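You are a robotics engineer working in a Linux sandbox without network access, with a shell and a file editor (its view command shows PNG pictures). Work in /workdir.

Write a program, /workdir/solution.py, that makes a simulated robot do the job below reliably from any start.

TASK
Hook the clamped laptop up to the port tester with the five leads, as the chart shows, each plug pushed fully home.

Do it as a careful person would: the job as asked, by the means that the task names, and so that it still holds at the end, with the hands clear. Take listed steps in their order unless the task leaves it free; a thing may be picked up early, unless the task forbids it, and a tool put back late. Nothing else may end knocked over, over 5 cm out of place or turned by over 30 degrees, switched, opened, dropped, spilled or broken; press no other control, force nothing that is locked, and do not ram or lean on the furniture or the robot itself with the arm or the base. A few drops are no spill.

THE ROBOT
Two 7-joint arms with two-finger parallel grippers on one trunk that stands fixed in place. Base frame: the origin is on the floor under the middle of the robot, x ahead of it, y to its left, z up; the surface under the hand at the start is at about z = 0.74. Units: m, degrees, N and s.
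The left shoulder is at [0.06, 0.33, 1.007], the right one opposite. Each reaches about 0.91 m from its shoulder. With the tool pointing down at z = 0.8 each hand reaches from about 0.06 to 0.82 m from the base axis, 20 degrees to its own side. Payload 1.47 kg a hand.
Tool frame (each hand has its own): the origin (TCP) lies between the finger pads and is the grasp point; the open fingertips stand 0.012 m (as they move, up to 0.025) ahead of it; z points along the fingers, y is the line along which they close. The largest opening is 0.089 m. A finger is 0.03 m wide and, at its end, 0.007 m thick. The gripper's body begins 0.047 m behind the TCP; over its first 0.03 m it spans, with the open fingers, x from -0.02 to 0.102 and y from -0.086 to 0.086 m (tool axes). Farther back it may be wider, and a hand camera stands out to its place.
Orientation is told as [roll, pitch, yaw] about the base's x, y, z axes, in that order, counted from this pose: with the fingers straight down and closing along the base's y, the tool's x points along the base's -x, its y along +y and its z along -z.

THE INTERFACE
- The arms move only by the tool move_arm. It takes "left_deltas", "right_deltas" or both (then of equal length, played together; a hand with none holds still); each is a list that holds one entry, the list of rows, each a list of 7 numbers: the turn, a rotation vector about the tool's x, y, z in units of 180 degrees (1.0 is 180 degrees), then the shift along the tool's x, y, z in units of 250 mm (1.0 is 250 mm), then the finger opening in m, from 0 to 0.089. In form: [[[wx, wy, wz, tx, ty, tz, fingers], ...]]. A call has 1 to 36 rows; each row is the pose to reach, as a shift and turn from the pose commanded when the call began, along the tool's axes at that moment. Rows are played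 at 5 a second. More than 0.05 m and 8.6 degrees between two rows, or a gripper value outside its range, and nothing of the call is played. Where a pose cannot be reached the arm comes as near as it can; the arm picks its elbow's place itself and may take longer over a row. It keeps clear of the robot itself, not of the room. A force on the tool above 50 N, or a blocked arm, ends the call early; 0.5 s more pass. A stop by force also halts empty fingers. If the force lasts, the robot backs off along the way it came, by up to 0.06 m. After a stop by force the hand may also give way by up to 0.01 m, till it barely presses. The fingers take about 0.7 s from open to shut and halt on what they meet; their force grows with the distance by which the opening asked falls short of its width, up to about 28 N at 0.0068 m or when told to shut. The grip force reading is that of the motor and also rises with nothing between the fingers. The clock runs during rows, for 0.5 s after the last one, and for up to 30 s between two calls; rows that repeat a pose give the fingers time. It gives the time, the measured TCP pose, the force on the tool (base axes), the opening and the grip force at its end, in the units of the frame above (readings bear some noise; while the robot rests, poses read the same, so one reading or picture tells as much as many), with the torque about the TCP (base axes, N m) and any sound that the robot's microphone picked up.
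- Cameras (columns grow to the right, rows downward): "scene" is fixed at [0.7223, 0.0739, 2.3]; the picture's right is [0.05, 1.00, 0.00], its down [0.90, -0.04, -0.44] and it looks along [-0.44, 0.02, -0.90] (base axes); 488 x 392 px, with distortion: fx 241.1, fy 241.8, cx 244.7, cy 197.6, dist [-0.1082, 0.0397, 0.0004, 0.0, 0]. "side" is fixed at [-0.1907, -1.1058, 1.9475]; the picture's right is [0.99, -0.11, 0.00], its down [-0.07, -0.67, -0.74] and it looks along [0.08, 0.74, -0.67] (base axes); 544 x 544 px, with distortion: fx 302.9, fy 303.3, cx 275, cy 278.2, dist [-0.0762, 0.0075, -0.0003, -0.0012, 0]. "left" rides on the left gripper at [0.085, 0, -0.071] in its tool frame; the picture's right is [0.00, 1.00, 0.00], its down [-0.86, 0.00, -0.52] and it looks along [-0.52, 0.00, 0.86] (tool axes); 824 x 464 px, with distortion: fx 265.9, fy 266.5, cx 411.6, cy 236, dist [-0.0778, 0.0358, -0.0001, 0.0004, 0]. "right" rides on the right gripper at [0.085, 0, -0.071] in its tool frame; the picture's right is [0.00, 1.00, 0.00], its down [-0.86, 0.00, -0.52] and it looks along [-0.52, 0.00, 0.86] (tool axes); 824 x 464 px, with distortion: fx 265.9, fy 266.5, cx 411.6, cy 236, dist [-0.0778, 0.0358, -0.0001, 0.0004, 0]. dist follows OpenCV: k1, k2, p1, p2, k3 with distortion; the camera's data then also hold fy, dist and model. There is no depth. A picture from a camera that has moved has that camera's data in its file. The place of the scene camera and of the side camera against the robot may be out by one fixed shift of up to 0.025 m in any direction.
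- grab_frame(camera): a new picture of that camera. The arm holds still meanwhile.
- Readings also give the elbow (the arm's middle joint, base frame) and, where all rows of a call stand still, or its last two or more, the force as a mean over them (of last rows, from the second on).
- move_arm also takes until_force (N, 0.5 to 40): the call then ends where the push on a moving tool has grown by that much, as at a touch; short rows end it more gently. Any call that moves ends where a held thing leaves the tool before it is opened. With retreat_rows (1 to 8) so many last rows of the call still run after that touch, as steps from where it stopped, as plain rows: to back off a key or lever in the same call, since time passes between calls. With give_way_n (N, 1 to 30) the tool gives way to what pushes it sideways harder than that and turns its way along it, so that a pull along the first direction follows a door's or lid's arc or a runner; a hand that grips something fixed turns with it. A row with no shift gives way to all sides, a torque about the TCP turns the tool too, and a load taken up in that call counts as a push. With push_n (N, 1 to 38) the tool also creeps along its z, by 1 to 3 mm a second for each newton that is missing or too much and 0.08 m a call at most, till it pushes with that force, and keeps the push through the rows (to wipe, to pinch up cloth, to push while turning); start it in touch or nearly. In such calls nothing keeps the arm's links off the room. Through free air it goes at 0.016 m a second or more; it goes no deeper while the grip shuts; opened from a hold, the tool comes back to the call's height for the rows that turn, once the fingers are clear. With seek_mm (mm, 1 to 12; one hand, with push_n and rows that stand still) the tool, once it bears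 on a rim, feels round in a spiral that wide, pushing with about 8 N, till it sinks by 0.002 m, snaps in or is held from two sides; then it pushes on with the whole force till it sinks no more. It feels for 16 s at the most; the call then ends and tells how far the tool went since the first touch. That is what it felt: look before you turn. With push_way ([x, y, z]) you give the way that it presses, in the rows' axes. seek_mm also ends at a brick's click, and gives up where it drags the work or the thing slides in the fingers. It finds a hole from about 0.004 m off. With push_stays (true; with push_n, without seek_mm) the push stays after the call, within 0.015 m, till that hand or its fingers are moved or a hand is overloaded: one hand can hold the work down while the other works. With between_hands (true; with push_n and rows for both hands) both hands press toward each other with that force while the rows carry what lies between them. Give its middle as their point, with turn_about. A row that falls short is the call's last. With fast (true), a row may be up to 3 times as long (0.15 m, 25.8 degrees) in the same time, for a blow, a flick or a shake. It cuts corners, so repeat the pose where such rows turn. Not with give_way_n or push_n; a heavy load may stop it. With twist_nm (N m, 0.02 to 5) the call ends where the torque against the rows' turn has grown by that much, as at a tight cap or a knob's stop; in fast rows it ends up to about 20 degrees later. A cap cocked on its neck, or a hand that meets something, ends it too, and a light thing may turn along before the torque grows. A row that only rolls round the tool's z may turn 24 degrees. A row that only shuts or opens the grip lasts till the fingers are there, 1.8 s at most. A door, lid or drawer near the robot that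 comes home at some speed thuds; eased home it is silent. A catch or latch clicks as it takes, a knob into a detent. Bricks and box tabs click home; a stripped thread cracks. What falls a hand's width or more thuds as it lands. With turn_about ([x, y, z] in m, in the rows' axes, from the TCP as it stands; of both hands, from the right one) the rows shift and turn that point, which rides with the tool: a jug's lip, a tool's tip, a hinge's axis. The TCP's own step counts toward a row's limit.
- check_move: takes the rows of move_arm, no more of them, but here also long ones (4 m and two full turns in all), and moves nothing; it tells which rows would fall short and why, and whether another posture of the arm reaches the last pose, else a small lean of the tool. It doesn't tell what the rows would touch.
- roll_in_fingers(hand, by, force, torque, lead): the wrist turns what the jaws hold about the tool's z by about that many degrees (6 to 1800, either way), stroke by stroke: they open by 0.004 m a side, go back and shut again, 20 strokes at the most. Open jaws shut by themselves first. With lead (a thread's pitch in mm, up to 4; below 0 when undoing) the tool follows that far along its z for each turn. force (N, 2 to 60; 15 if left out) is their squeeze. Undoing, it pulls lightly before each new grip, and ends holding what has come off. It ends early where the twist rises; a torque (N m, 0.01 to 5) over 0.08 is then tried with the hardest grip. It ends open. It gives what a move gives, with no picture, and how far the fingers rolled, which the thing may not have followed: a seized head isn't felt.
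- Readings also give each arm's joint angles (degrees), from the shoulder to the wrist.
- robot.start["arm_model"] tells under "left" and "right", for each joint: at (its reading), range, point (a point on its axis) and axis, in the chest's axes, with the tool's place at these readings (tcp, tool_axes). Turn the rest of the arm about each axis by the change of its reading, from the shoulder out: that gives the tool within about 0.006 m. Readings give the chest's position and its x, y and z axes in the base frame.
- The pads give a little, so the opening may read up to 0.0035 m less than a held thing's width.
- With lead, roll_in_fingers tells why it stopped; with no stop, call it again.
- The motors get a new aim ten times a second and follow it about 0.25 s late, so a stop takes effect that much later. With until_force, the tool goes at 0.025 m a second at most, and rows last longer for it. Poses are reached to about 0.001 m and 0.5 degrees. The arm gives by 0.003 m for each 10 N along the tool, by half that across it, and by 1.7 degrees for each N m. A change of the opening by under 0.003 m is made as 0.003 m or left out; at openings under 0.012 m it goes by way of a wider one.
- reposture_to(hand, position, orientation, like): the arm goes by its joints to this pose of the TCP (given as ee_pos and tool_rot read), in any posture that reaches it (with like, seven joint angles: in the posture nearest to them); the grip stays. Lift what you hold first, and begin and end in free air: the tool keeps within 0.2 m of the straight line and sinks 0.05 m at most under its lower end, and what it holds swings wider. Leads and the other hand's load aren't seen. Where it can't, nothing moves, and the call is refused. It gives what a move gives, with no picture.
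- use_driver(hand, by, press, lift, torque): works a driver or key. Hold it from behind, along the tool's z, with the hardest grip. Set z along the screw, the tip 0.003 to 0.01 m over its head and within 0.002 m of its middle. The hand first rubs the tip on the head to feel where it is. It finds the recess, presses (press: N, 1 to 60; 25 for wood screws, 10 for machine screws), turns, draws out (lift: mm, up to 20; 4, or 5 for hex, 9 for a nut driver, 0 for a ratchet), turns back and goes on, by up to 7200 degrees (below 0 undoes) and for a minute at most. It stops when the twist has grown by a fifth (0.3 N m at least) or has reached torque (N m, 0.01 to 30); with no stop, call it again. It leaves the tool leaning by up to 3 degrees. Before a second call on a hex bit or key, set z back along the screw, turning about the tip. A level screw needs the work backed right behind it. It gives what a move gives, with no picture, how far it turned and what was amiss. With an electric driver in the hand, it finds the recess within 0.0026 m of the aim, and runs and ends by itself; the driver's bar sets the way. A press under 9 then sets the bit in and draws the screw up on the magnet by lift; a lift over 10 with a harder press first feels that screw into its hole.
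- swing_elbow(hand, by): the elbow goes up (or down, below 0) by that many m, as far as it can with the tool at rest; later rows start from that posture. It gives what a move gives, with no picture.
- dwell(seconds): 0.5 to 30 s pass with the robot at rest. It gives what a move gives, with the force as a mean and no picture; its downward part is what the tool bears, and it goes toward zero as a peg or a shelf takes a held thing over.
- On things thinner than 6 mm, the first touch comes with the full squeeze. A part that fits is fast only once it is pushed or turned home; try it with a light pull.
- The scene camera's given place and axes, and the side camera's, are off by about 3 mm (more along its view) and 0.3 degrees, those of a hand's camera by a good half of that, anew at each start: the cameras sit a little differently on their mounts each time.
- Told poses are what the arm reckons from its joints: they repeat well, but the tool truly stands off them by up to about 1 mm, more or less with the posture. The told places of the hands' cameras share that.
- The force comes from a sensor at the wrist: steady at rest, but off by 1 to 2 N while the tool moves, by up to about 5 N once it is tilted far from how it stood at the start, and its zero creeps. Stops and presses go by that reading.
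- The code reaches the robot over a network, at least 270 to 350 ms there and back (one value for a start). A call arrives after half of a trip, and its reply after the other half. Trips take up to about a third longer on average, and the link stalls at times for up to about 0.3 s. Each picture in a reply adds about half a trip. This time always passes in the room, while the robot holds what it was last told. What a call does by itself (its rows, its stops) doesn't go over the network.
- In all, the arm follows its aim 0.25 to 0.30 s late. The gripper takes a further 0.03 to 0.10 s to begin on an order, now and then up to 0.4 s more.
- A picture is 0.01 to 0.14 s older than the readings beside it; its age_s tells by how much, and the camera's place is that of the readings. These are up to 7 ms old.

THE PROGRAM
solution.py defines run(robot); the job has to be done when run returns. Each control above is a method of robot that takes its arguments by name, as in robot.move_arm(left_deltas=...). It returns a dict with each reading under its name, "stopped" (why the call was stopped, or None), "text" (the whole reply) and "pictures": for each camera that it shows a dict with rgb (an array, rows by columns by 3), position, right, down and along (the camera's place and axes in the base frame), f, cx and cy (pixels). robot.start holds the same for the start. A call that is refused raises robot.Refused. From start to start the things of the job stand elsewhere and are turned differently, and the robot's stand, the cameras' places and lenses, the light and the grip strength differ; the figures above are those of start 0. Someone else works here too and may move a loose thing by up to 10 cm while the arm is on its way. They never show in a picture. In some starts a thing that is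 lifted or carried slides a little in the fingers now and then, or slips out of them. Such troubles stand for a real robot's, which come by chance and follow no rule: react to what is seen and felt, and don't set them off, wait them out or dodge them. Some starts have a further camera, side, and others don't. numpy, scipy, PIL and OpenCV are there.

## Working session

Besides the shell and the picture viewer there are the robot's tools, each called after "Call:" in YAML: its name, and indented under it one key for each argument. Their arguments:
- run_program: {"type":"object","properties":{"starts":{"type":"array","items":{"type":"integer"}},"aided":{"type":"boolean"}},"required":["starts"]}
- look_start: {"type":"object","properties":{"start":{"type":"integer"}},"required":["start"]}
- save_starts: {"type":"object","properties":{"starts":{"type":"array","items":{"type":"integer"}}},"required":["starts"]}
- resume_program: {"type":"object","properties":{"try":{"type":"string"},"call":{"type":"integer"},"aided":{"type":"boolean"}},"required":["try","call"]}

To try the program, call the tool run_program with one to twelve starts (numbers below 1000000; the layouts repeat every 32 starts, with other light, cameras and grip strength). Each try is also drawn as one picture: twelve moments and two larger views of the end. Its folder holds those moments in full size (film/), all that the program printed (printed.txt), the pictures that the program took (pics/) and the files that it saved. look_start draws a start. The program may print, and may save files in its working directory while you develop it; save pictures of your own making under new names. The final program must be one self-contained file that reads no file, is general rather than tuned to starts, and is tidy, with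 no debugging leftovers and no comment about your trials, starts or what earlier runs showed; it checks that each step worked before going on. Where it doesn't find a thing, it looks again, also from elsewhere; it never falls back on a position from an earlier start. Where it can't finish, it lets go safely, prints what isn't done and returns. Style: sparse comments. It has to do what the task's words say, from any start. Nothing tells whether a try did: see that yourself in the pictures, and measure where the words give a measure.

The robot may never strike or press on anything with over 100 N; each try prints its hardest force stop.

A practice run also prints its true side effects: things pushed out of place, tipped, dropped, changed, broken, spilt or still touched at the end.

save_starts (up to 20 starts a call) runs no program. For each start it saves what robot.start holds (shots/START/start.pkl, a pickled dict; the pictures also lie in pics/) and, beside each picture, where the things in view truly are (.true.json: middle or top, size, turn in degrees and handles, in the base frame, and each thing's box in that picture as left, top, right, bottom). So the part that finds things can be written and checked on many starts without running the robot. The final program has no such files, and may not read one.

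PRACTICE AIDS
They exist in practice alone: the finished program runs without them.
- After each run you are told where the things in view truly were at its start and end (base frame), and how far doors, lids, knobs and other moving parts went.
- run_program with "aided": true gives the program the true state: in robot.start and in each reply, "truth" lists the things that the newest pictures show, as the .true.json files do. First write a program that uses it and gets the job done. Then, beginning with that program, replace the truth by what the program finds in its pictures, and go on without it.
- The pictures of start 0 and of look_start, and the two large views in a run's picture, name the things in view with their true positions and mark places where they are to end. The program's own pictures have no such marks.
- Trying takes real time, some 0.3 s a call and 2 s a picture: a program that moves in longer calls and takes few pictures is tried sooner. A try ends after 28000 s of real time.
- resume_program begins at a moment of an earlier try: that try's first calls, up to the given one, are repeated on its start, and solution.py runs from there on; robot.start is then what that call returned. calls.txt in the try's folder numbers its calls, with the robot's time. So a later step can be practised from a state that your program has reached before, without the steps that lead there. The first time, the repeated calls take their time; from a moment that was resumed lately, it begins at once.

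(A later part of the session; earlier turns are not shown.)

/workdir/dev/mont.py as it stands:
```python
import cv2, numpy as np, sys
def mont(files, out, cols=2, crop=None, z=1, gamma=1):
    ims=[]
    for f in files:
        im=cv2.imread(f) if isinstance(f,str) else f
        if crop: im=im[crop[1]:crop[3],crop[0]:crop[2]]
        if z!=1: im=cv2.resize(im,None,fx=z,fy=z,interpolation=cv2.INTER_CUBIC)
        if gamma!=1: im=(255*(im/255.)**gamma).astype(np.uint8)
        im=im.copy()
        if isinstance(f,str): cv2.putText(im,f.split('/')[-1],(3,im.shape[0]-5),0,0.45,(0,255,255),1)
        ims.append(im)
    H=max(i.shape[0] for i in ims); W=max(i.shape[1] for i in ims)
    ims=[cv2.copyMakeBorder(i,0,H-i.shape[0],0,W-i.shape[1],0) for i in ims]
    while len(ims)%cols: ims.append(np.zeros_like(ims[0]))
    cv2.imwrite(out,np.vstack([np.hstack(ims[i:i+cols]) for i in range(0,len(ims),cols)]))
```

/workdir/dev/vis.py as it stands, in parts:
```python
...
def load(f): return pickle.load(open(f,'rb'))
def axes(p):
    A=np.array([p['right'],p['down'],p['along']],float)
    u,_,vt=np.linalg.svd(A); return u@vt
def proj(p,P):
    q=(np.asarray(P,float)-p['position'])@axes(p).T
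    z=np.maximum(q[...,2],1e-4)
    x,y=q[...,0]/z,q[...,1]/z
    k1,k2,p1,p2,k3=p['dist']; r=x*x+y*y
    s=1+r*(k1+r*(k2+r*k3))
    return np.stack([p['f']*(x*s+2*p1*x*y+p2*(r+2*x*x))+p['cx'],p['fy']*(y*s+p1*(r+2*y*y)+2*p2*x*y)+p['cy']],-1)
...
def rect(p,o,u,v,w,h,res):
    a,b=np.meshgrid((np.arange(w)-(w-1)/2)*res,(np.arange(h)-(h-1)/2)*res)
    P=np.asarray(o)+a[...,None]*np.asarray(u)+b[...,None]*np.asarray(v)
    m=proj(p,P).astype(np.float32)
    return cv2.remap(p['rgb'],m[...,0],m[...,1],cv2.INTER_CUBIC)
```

View /workdir/v/a.png

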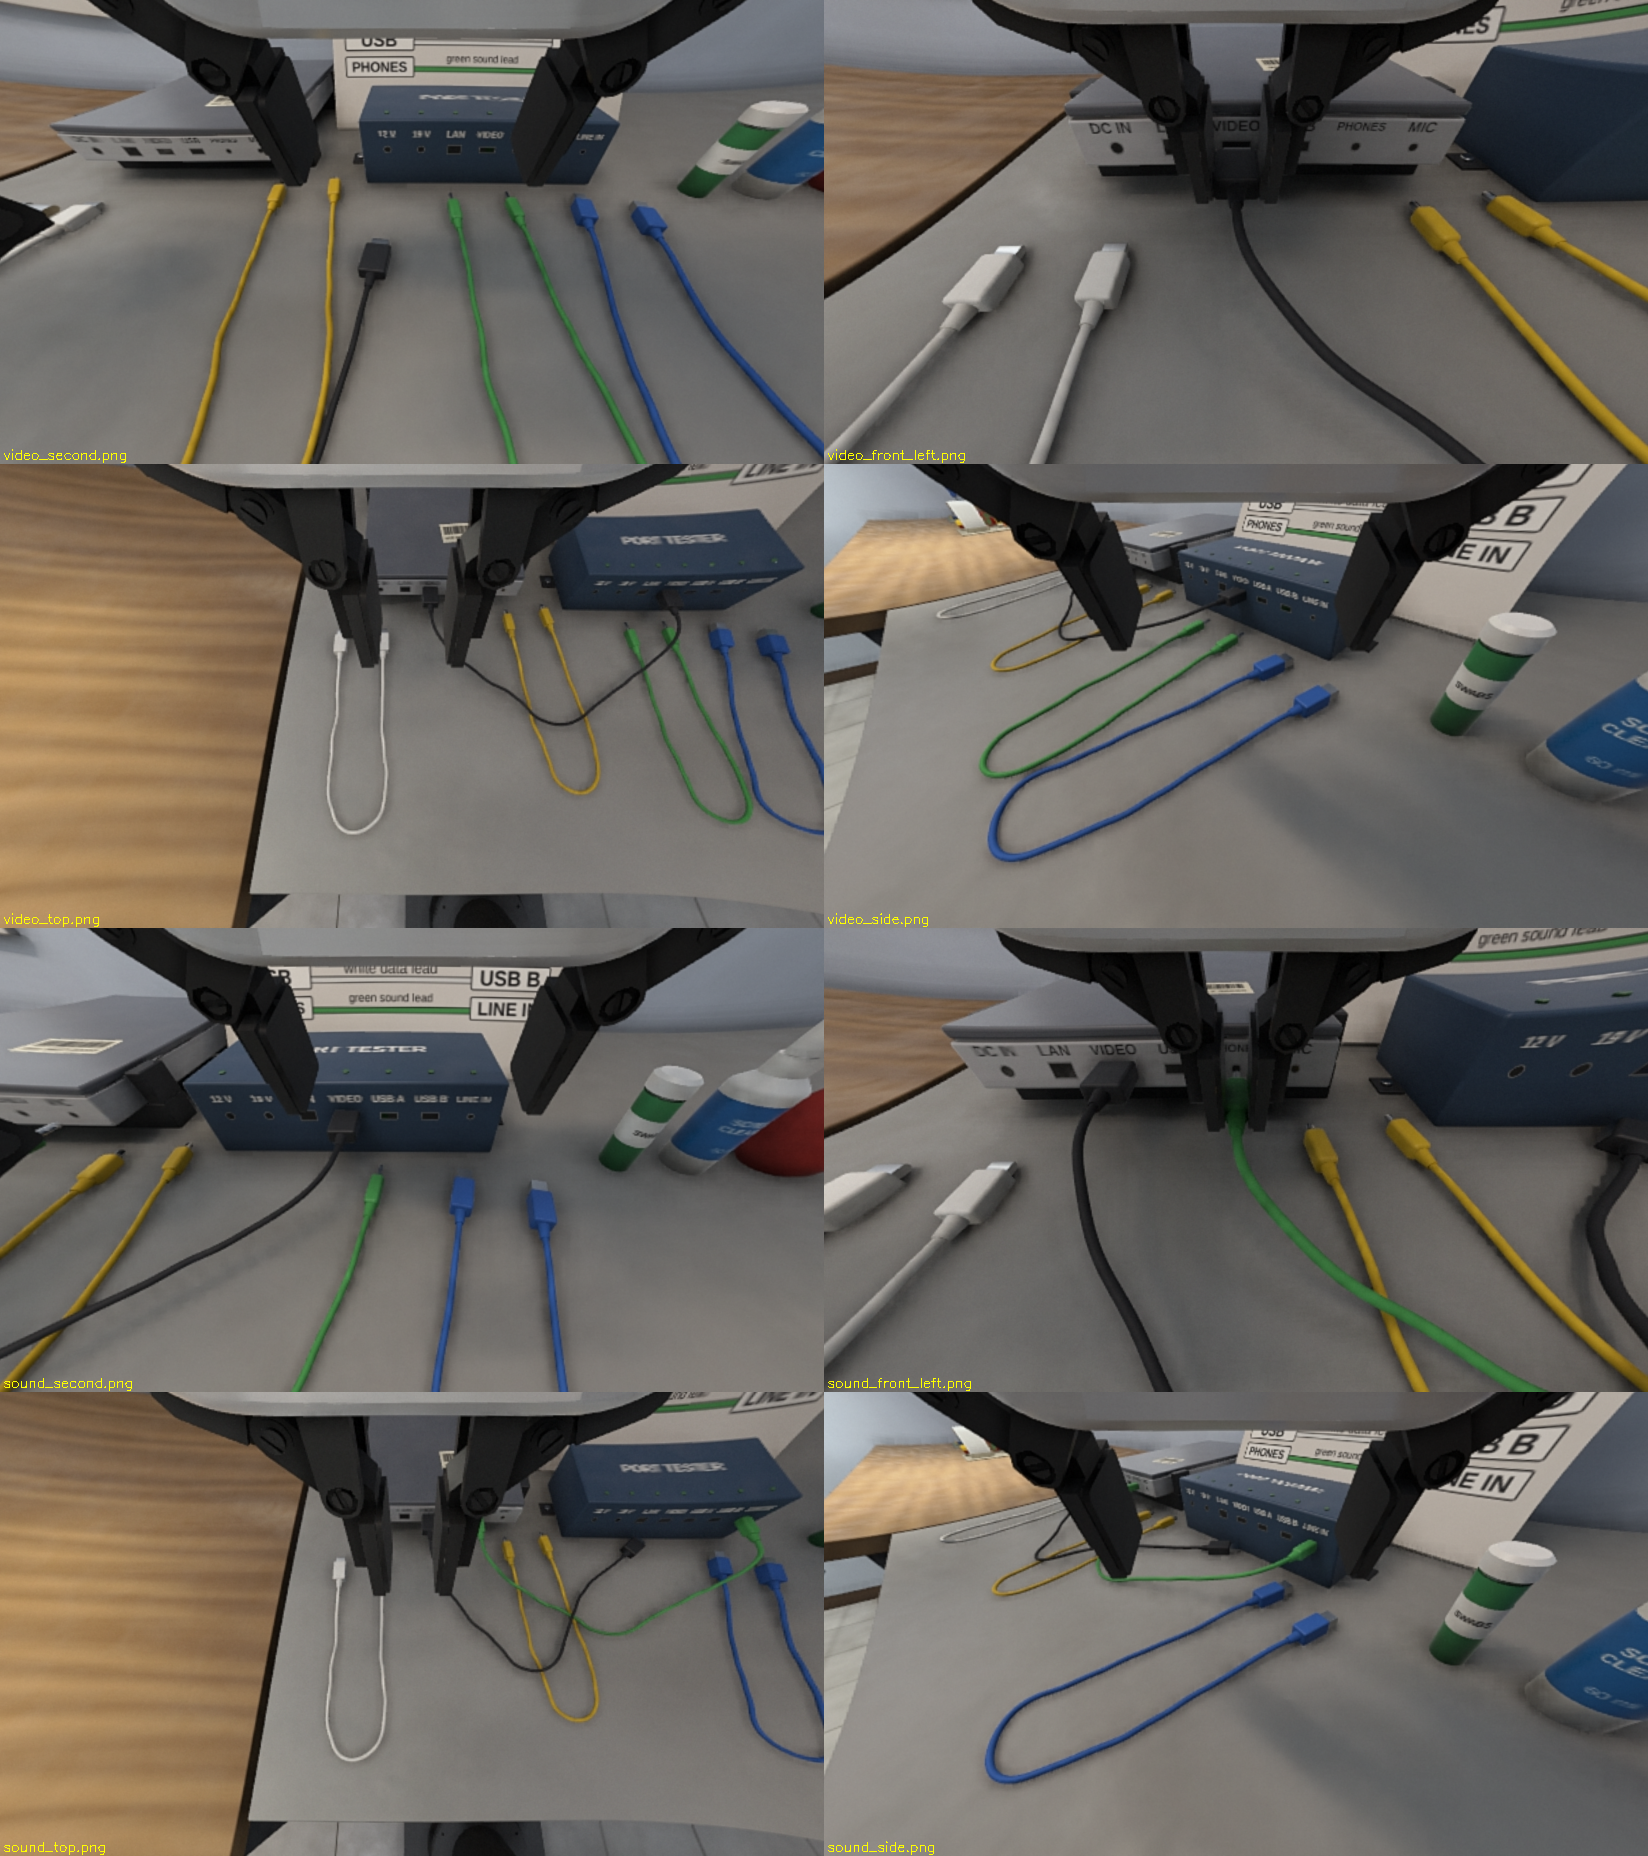

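```bash
cd /workdir; cat > /tmp/a.py <<'EOF'
import sys; sys.path.insert(0,'dev')
from vis import *
from mont import mont
d='runs/003_start0/'
ims=[]
for n,y,x,z in (('t0',-0.1525,0.6335,0.781),('t2',-0.1525,0.6335,0.781),('t3',-0.1525,0.6335,0.781),('l0',0.1605,0.6313,0.7822),('l2',0.1605,0.6313,0.7822),('l3',0.1605,0.6313,0.7822)):
    p=load(d+n+'.pkl')['pic']
    im=rect(p,[x,y,z],[0,-1,0],[0,0,-1],1401,401,0.0002)[...,::-1].copy()
    im=(255*(im/255.)**0.7).astype(np.uint8)
    for k in range(-140,141,10):
        cv2.line(im,(700+k*5,0),(700+k*5,16 if k%50==0 else 8),(0,0,255),1)
        cv2.line(im,(0,200+k*5),(16 if k%50==0 else 8,200+k*5),(0,0,255),1)
    ims.append(im[20:330])
mont(ims,'v/a.png',1)
d='runs/008_start0/'
ims=[]
for n in ('video_top','sound_top'):
    p=load(d+n+'.pkl')['pic']
    im=rect(p,[0.435,0,0.745],[0,-1,0],[-1,0,0],801,501,0.001)[...,::-1].copy()
    for k in range(0,801,50): cv2.line(im,(k,0),(k,500),(0,0,255),1) if k%100==0 else None; cv2.line(im,(0,k),(800,k),(0,0,160),1)
    ims.append(im)
mont(ims,'v/b.png',2)
EOF
python /tmp/a.py
```

```text
(no output)
```

View /workdir/v/a.png

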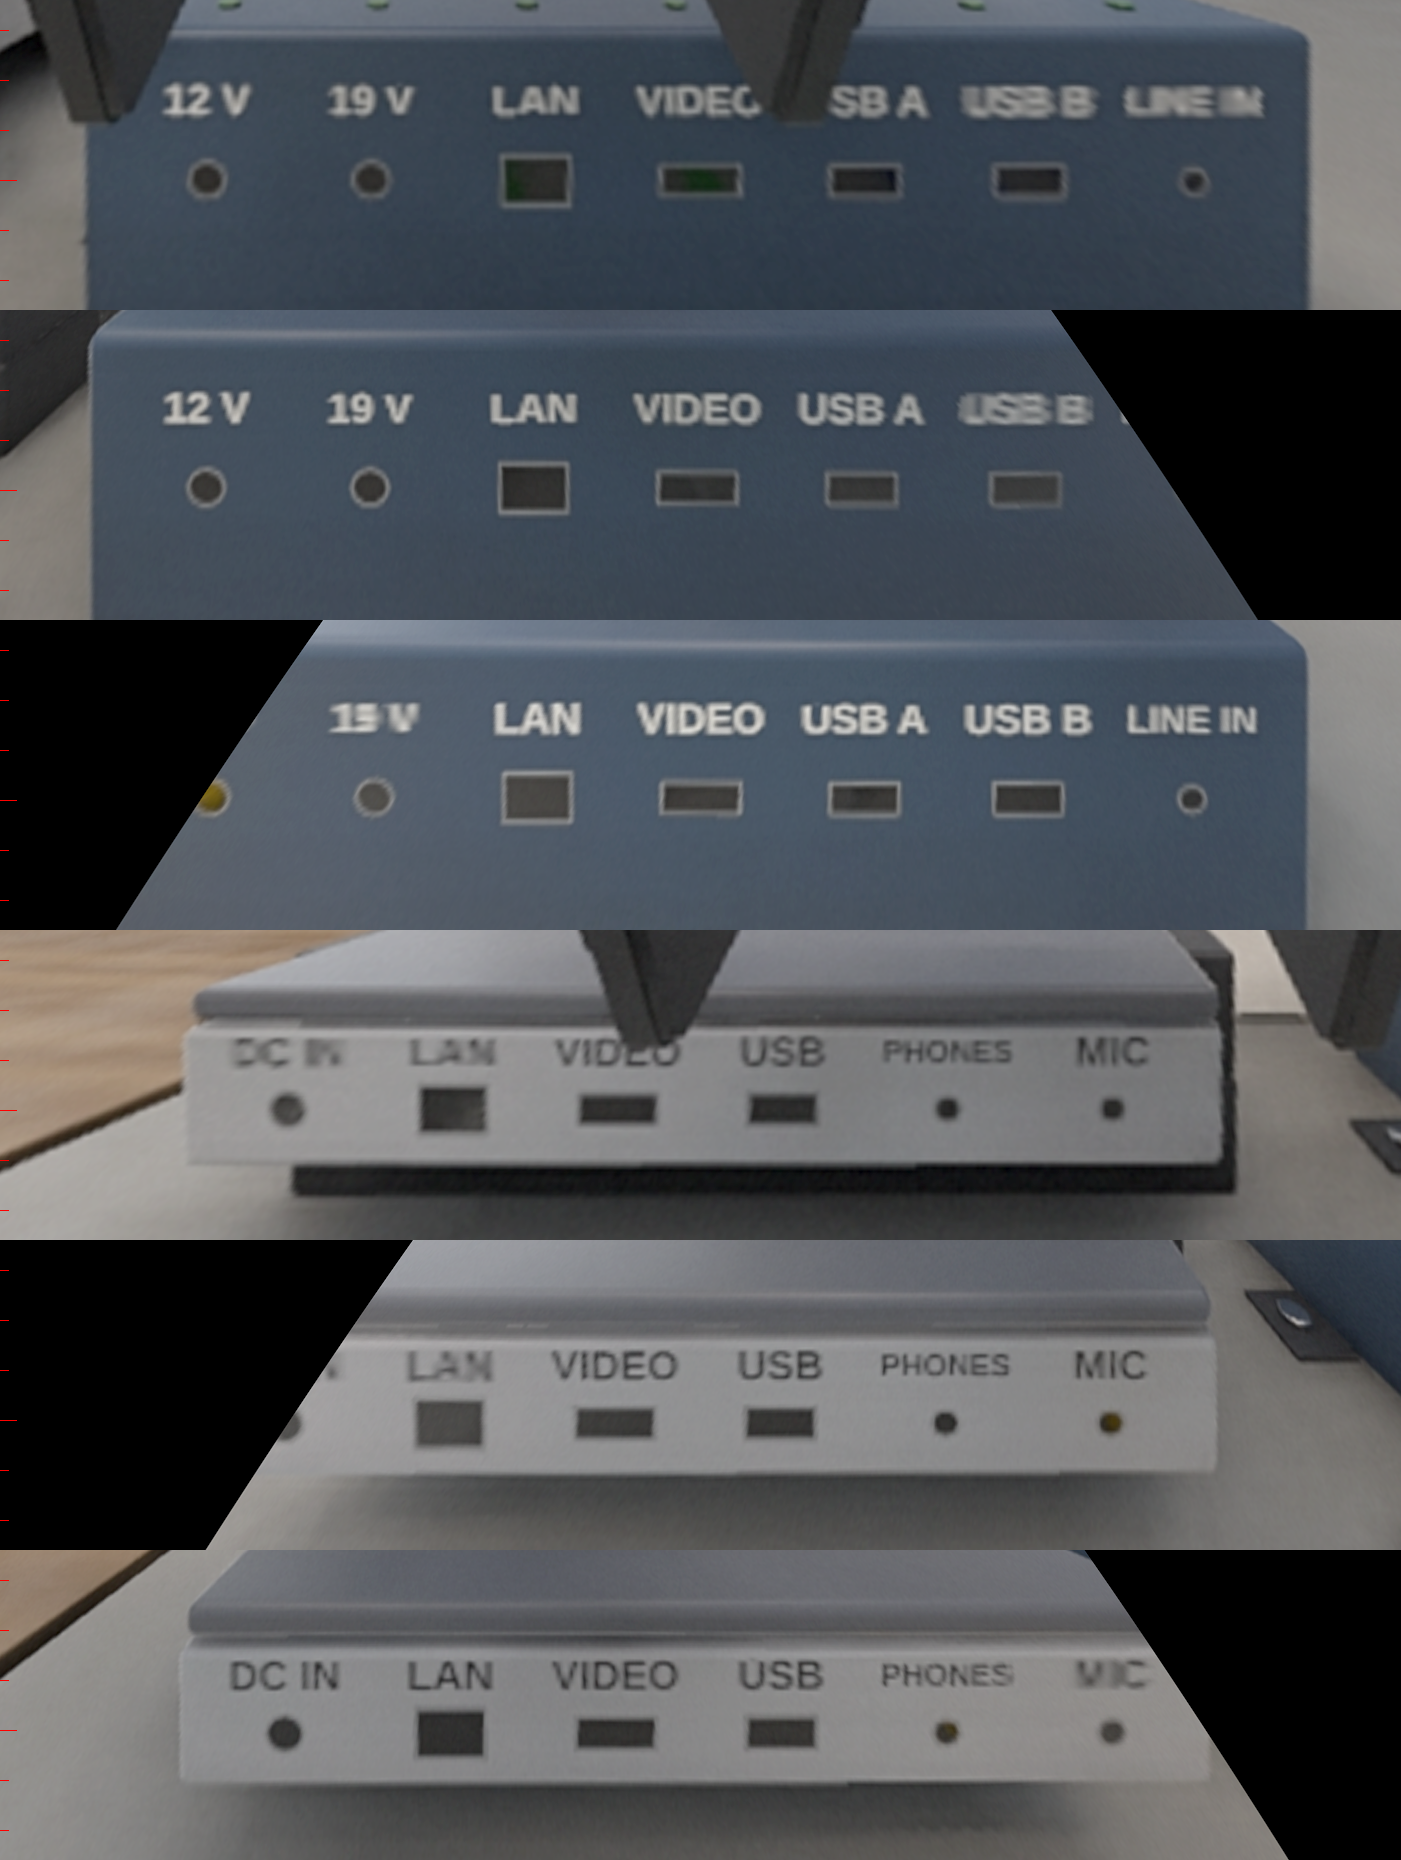

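View /workdir/v/b.png

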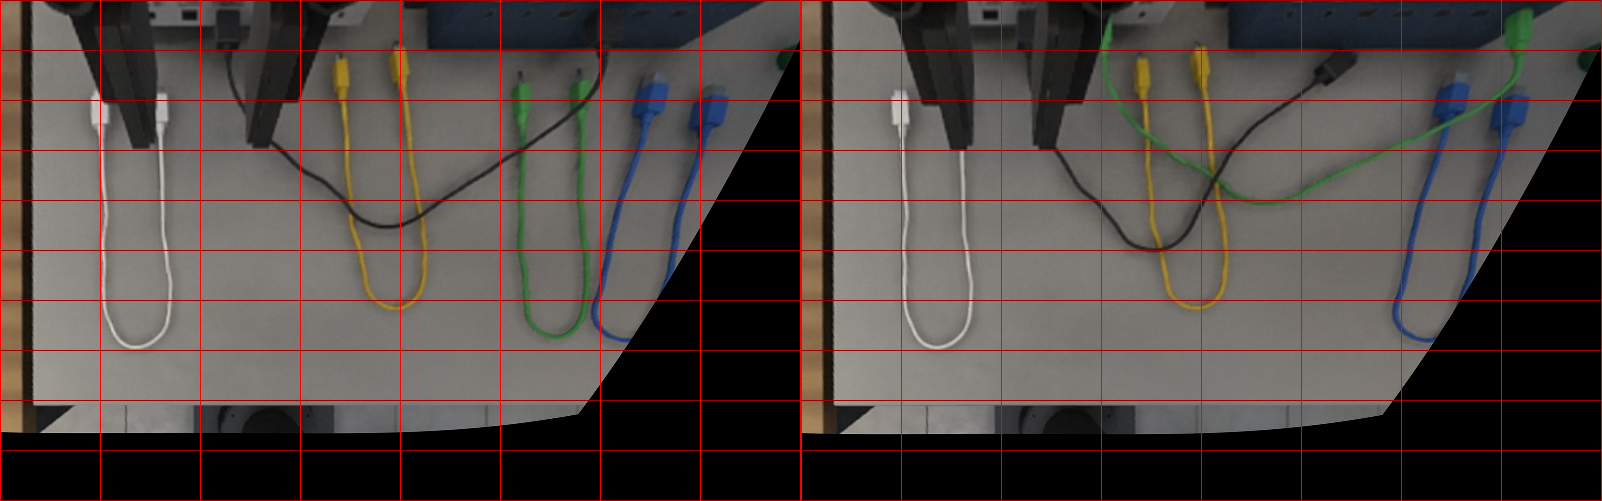

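```bash
cd /workdir; cat > dev/p1.py <<'EOF'
import cv2
import numpy as np
from scipy import ndimage, optimize
from scipy.spatial.transform import Rotation

TABLE = 0.74
PORT_HEIGHT = 0.042
PORT_PITCH = 0.033
UP = np.array([0.0, 0.0, 1.0])

# Front panels in mm: label, label width, label height, port width, port height (0: round).
PANELS = {
    'laptop': dict(half=103.5, low=-10.5, high=16.5, label_at=11.5, ink=-1, ports=[
        ('DC IN', 22, 5.7, 6.5, 0), ('LAN', 17, 5.7, 13, 9), ('VIDEO', 25, 5.7, 15.2, 5.7),
        ('USB', 16.8, 5.7, 13.2, 5.7), ('PHONES', 26, 4.2, 4.5, 0), ('MIC', 14.5, 5.7, 4.5, 0)]),
    'tester': dict(half=122, low=-14, high=27, label_at=15.8, ink=1, ports=[
        ('12 V', 17.3, 6, 6.5, 0), ('19 V', 17, 6, 6.5, 0), ('LAN', 17.2, 6, 13, 9), ('VIDEO', 25.3, 6, 15.2, 5.7),
        ('USB A', 25.3, 6, 13.2, 5.7), ('USB B', 25.5, 6, 13.2, 5.7), ('LINE IN', 26, 5.4, 4.5, 0)]),
}


def heading(yaw):
    a = np.radians(yaw)
    return np.array([np.cos(a), np.sin(a), 0.0]), np.array([-np.sin(a), np.cos(a), 0.0])


class View:
    """A picture with its camera model."""

    def __init__(self, pic, shift=(0, 0, 0)):
        self.rgb = np.asarray(pic['rgb'], np.float32)
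        u, _, vt = np.linalg.svd(np.array([pic['right'], pic['down'], pic['along']], float))
        self.axes = u @ vt
        self.origin = np.array(pic['position'], float) + np.asarray(shift) @ self.axes
        self.focal = np.array([pic['f'], pic.get('fy', pic['f'])])
        self.centre = np.array([pic['cx'], pic['cy']])
        self.dist = np.array(pic.get('dist', [0] * 5), float)

    def project(self, points):
        q = (np.asarray(points, float) - self.origin) @ self.axes.T
        x, y = (q[..., i] / np.maximum(q[..., 2], 1e-4) for i in (0, 1))
        k1, k2, p1, p2, k3 = self.dist
        r = np.minimum(x * x + y * y, 5.0)
        s = 1 + r * (k1 + r * (k2 + r * k3))
        xy = [x * s + 2 * p1 * x * y + p2 * (r + 2 * x * x), y * s + p1 * (r + 2 * y * y) + 2 * p2 * x * y]
        return np.stack(xy, -1) * self.focal + self.centre

    def sample(self, points, image=None):
        uv = np.clip(self.project(points), -9999, 9999).astype(np.float32)
        image = self.rgb if image is None else image
        return cv2.remap(image, uv[..., 0], uv[..., 1], cv2.INTER_LINEAR, borderMode=cv2.BORDER_REPLICATE)


def panel_layers(name, res):
    """Drawings of a panel's labels, port rims and port holes, and their pixels' places (m)."""
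    panel, k = PANELS[name], 10
    half = panel['half'] - 4
    size = (int((panel['high'] - panel['low']) * k), int(2 * half * k))
    layers = np.zeros((3,) + size, np.uint8)
    for i, (text, tw, th, pw, ph) in enumerate(panel['ports']):
        cx = int((half + (i - (len(panel['ports']) - 1) / 2) * PORT_PITCH * 1000) * k)
        cy = int(panel['high'] * k)
        word = np.zeros((200, 900), np.uint8)
        cv2.putText(word, text, (20, 140), cv2.FONT_HERSHEY_SIMPLEX, 4, 255, 16)
        x, y, w, h = cv2.boundingRect(word)
        word = cv2.resize(word[y:y + h, x:x + w], (int(tw * k), int(th * k)), interpolation=cv2.INTER_AREA)
        y, x = cy - int((panel['label_at'] + th / 2) * k), cx - word.shape[1] // 2
        layers[0, y:y + word.shape[0], x:x + word.shape[1]] = word
        for layer, grow in ((1, 0.7), (2, 0)):
            a, b = int((pw / 2 + grow) * k), int((ph / 2 + grow) * k)
            if ph:
                layers[layer, cy - b:cy + b, cx - a:cx + a] = 255
            else:
                cv2.circle(layers[layer], (cx, cy), a, 255, -1)
    layers[1] -= layers[2]
    h, w = (round(s / k / 1000 / res) for s in size)
    across = (half - (np.arange(w) + 0.5) * size[1] / k / w) / 1000
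    up = (panel['high'] - (np.arange(h) + 0.5) * size[0] / k / h) / 1000
    return [cv2.resize(l.astype(np.float32) / 255, (w, h), interpolation=cv2.INTER_AREA) for l in layers], across, up


def panel_grid(pose, across, up):
    return pose[:3] + across[None, :, None] * heading(pose[3])[1] + up[:, None, None] * UP


def band(image, fine, coarse):
    return cv2.GaussianBlur(image, (0, 0), fine) - cv2.GaussianBlur(image, (0, 0), coarse)


def search_panel(view, name):
    """Match score and rough pose [x, y, z, yaw] of the middle of a panel's row of ports."""
    res = 0.0015
    (words, rims, holes), across, up = panel_layers(name, res)
    drawing = PANELS[name]['ink'] * words + 0.2 * rims - (0.1 if PANELS[name]['ink'] > 0 else 1) * holes
    pattern = band(cv2.GaussianBlur(drawing, (0, 0), 0.8), 1, 5)
    grey = np.sqrt(view.rgb.mean(2))
    wide = np.arange(0.6, -0.6, across[1] - across[0])
    best = (-1, None)
    for yaw in (0, -5, 5, -10, 10):
        for x in np.arange(0.5, 0.92, 0.003):
            pose = np.array([x, 0, TABLE + PORT_HEIGHT, yaw])
            strip = band(view.sample(panel_grid(pose, wide, up), grey), 1, 5)
            scores = cv2.matchTemplate(strip, pattern, cv2.TM_CCOEFF_NORMED)[0]
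            i = int(scores.argmax())
            if scores[i] > best[0]:
                pose[:3] += (wide[i] - across[0]) * heading(yaw)[1]
                best = (float(scores[i]), pose)
    return best


def fit_panel(view, name, pose):
    """Refines a panel's pose from a near view; gives the explained share of the picture and the pose."""
    layers, across, up = panel_layers(name, 0.0005)
    grey = view.rgb.mean(2)
    slot = np.round(across / PORT_PITCH + (len(PANELS[name]['ports']) - 1) / 2)
    scale = np.array([0.001, 0.001, 0.001, 0.3])
    for fine in (6, 3, 1.5):
        basis = [band(cv2.GaussianBlur(l * (slot == i), (0, 0), 1), fine, 4 * fine)[::2, ::2].ravel()
                 for l in layers for i in range(len(PANELS[name]['ports']))]
        q = np.linalg.qr(np.array(basis).T)[0]

        def rest(step):
            seen = band(view.sample(panel_grid(pose + step * scale, across, up), grey), fine, 4 * fine)
            seen = seen[::2, ::2].ravel().astype(float)
            seen /= np.linalg.norm(seen) + 1e-9
            return seen - q @ (q.T @ seen)

        for _ in range(6):
            slope = np.stack([(rest(e) - rest(-e)) / 0.6 for e in 0.3 * np.eye(4)], 1)
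            step = -np.linalg.lstsq(slope, rest(np.zeros(4)), rcond=None)[0]
            pose = pose + np.clip(step, -3, 3) * scale
    return 1 - float(np.sum(rest(np.zeros(4)) ** 2)), pose
EOF
cat > /tmp/a.py <<'EOF'
import sys,time,pickle; sys.path.insert(0,'dev')
from p1 import *
np.set_printoptions(precision=4,suppress=True)
for s in range(16):
    d=pickle.load(open(f'shots/{s}/start.pkl','rb')); t=time.time()
    print(s,*[(round(r[0],2),r[1]) for r in (search_panel(View(d['pictures'][c]),n) for c,n in (('left','laptop'),('right','tester')))],round(time.time()-t,1))
for f,n in (('003_start0/t0','tester'),('002_start0/tester','tester'),('002_start0/chart','tester'),('003_start0/t4','tester'),('003_start0/l0','laptop'),('003_start0/l4','laptop'),('002_start0/laptop','laptop')):
    v=View(pickle.load(open(f'runs/{f}.pkl','rb'))['pic'])
    sc,p=search_panel(v,n); t=time.time(); print(f,round(sc,2),p,fit_panel(v,n,p),time.time()-t)
EOF
python /tmp/a.py
```

```text
0 (0.89, array([0.635 , 0.1601, 0.782 , 0.    ])) (0.91, array([ 0.629 , -0.1531,  0.782 ,  0.    ])) 1.5
1 (0.89, array([0.683 , 0.2095, 0.782 , 0.    ])) (0.87, array([ 0.686 , -0.0975,  0.782 ,  0.    ])) 1.5
2 (0.64, array([0.683 , 0.0584, 0.782 , 0.    ])) (0.8, array([ 0.683 , -0.2508,  0.782 ,  0.    ])) 1.5
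3 (0.8, array([0.683 , 0.1077, 0.782 , 0.    ])) (0.89, array([ 0.68  , -0.1997,  0.782 ,  0.    ])) 1.5
4 (0.67, array([0.632 , 0.1092, 0.782 , 0.    ])) (0.94, array([ 0.635 , -0.2027,  0.782 ,  0.    ])) 1.5
5 (0.83, array([0.728 , 0.1616, 0.782 , 0.    ])) (0.93, array([ 0.731 , -0.1516,  0.782 ,  0.    ])) 1.5
6 (0.9, array([0.683 , 0.1107, 0.782 , 0.    ])) (0.87, array([ 0.683 , -0.2027,  0.782 ,  0.    ])) 1.4
7 (0.8, array([0.689 , 0.2574, 0.782 , 0.    ])) (0.88, array([ 0.683 , -0.0479,  0.782 ,  0.    ])) 1.4
8 (0.69, array([0.632 , 0.0599, 0.782 , 0.    ])) (0.93, array([ 0.635 , -0.2523,  0.782 ,  0.    ])) 1.4
9 (0.88, array([0.632 , 0.1601, 0.782 , 0.    ])) (0.94, array([ 0.632 , -0.1501,  0.782 ,  0.    ])) 1.4
10 (0.79, array([0.728 , 0.1601, 0.782 , 0.    ])) (0.91, array([ 0.731 , -0.1501,  0.782 ,  0.    ])) 1.4
11 (0.82, array([0.734 , 0.1092, 0.782 , 0.    ])) (0.81, array([ 0.731 , -0.1997,  0.782 ,  0.    ])) 1.4
12 (0.76, array([0.734 , 0.1571, 0.782 , 0.    ])) (0.88, array([ 0.731 , -0.1501,  0.782 ,  0.    ])) 1.4
13 (0.84, array([0.683 , 0.1601, 0.782 , 0.    ])) (0.89, array([ 0.68  , -0.1471,  0.782 ,  0.    ])) 1.5
14 (0.83, array([0.629 , 0.1601, 0.782 , 0.    ])) (0.81, array([ 0.635 , -0.1501,  0.782 ,  0.    ])) 1.4
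15 (0.87, array([0.635 , 0.1601, 0.782 , 0.    ])) (0.86, array([ 0.635 , -0.1531,  0.782 ,  0.    ])) 1.4
003_start0/t0 0.86 [ 0.632  -0.1516  0.782   0.    ] (0.8207451116402446, array([ 0.6342, -0.1527,  0.7808, -0.2073])) 0.4909327030181885
002_start0/tester 0.77 [ 0.632  -0.1516  0.782   0.    ] (0.7814721169665136, array([ 0.6338, -0.1527,  0.781 , -0.2262])) 0.49083971977233887
002_start0/chart 0.82 [ 0.632  -0.1516  0.782   0.    ] (0.7870396039487728, array([ 0.6344, -0.1528,  0.7807, -0.0593])) 0.5050902366638184
003_start0/t4 0.86 [ 0.632  -0.1516  0.782   0.    ] (0.8251023707527556, array([ 0.6334, -0.1522,  0.7812, -0.1838])) 0.499889612197876
003_start0/l0 0.92 [0.632  0.1616 0.782  0.    ] (0.8931056909543184, array([0.6315, 0.1606, 0.7823, 0.0502])) 0.2703235149383545
003_start0/l4 0.61 [0.632  0.1616 0.782  0.    ] (0.7163067837941614, array([0.6318, 0.1607, 0.7834, 0.1173])) 0.2750222682952881
002_start0/laptop 0.79 [0.635  0.1616 0.782  0.    ] (0.8173550836402631, array([0.6321, 0.1607, 0.7841, 0.1452])) 0.27051734924316406
```

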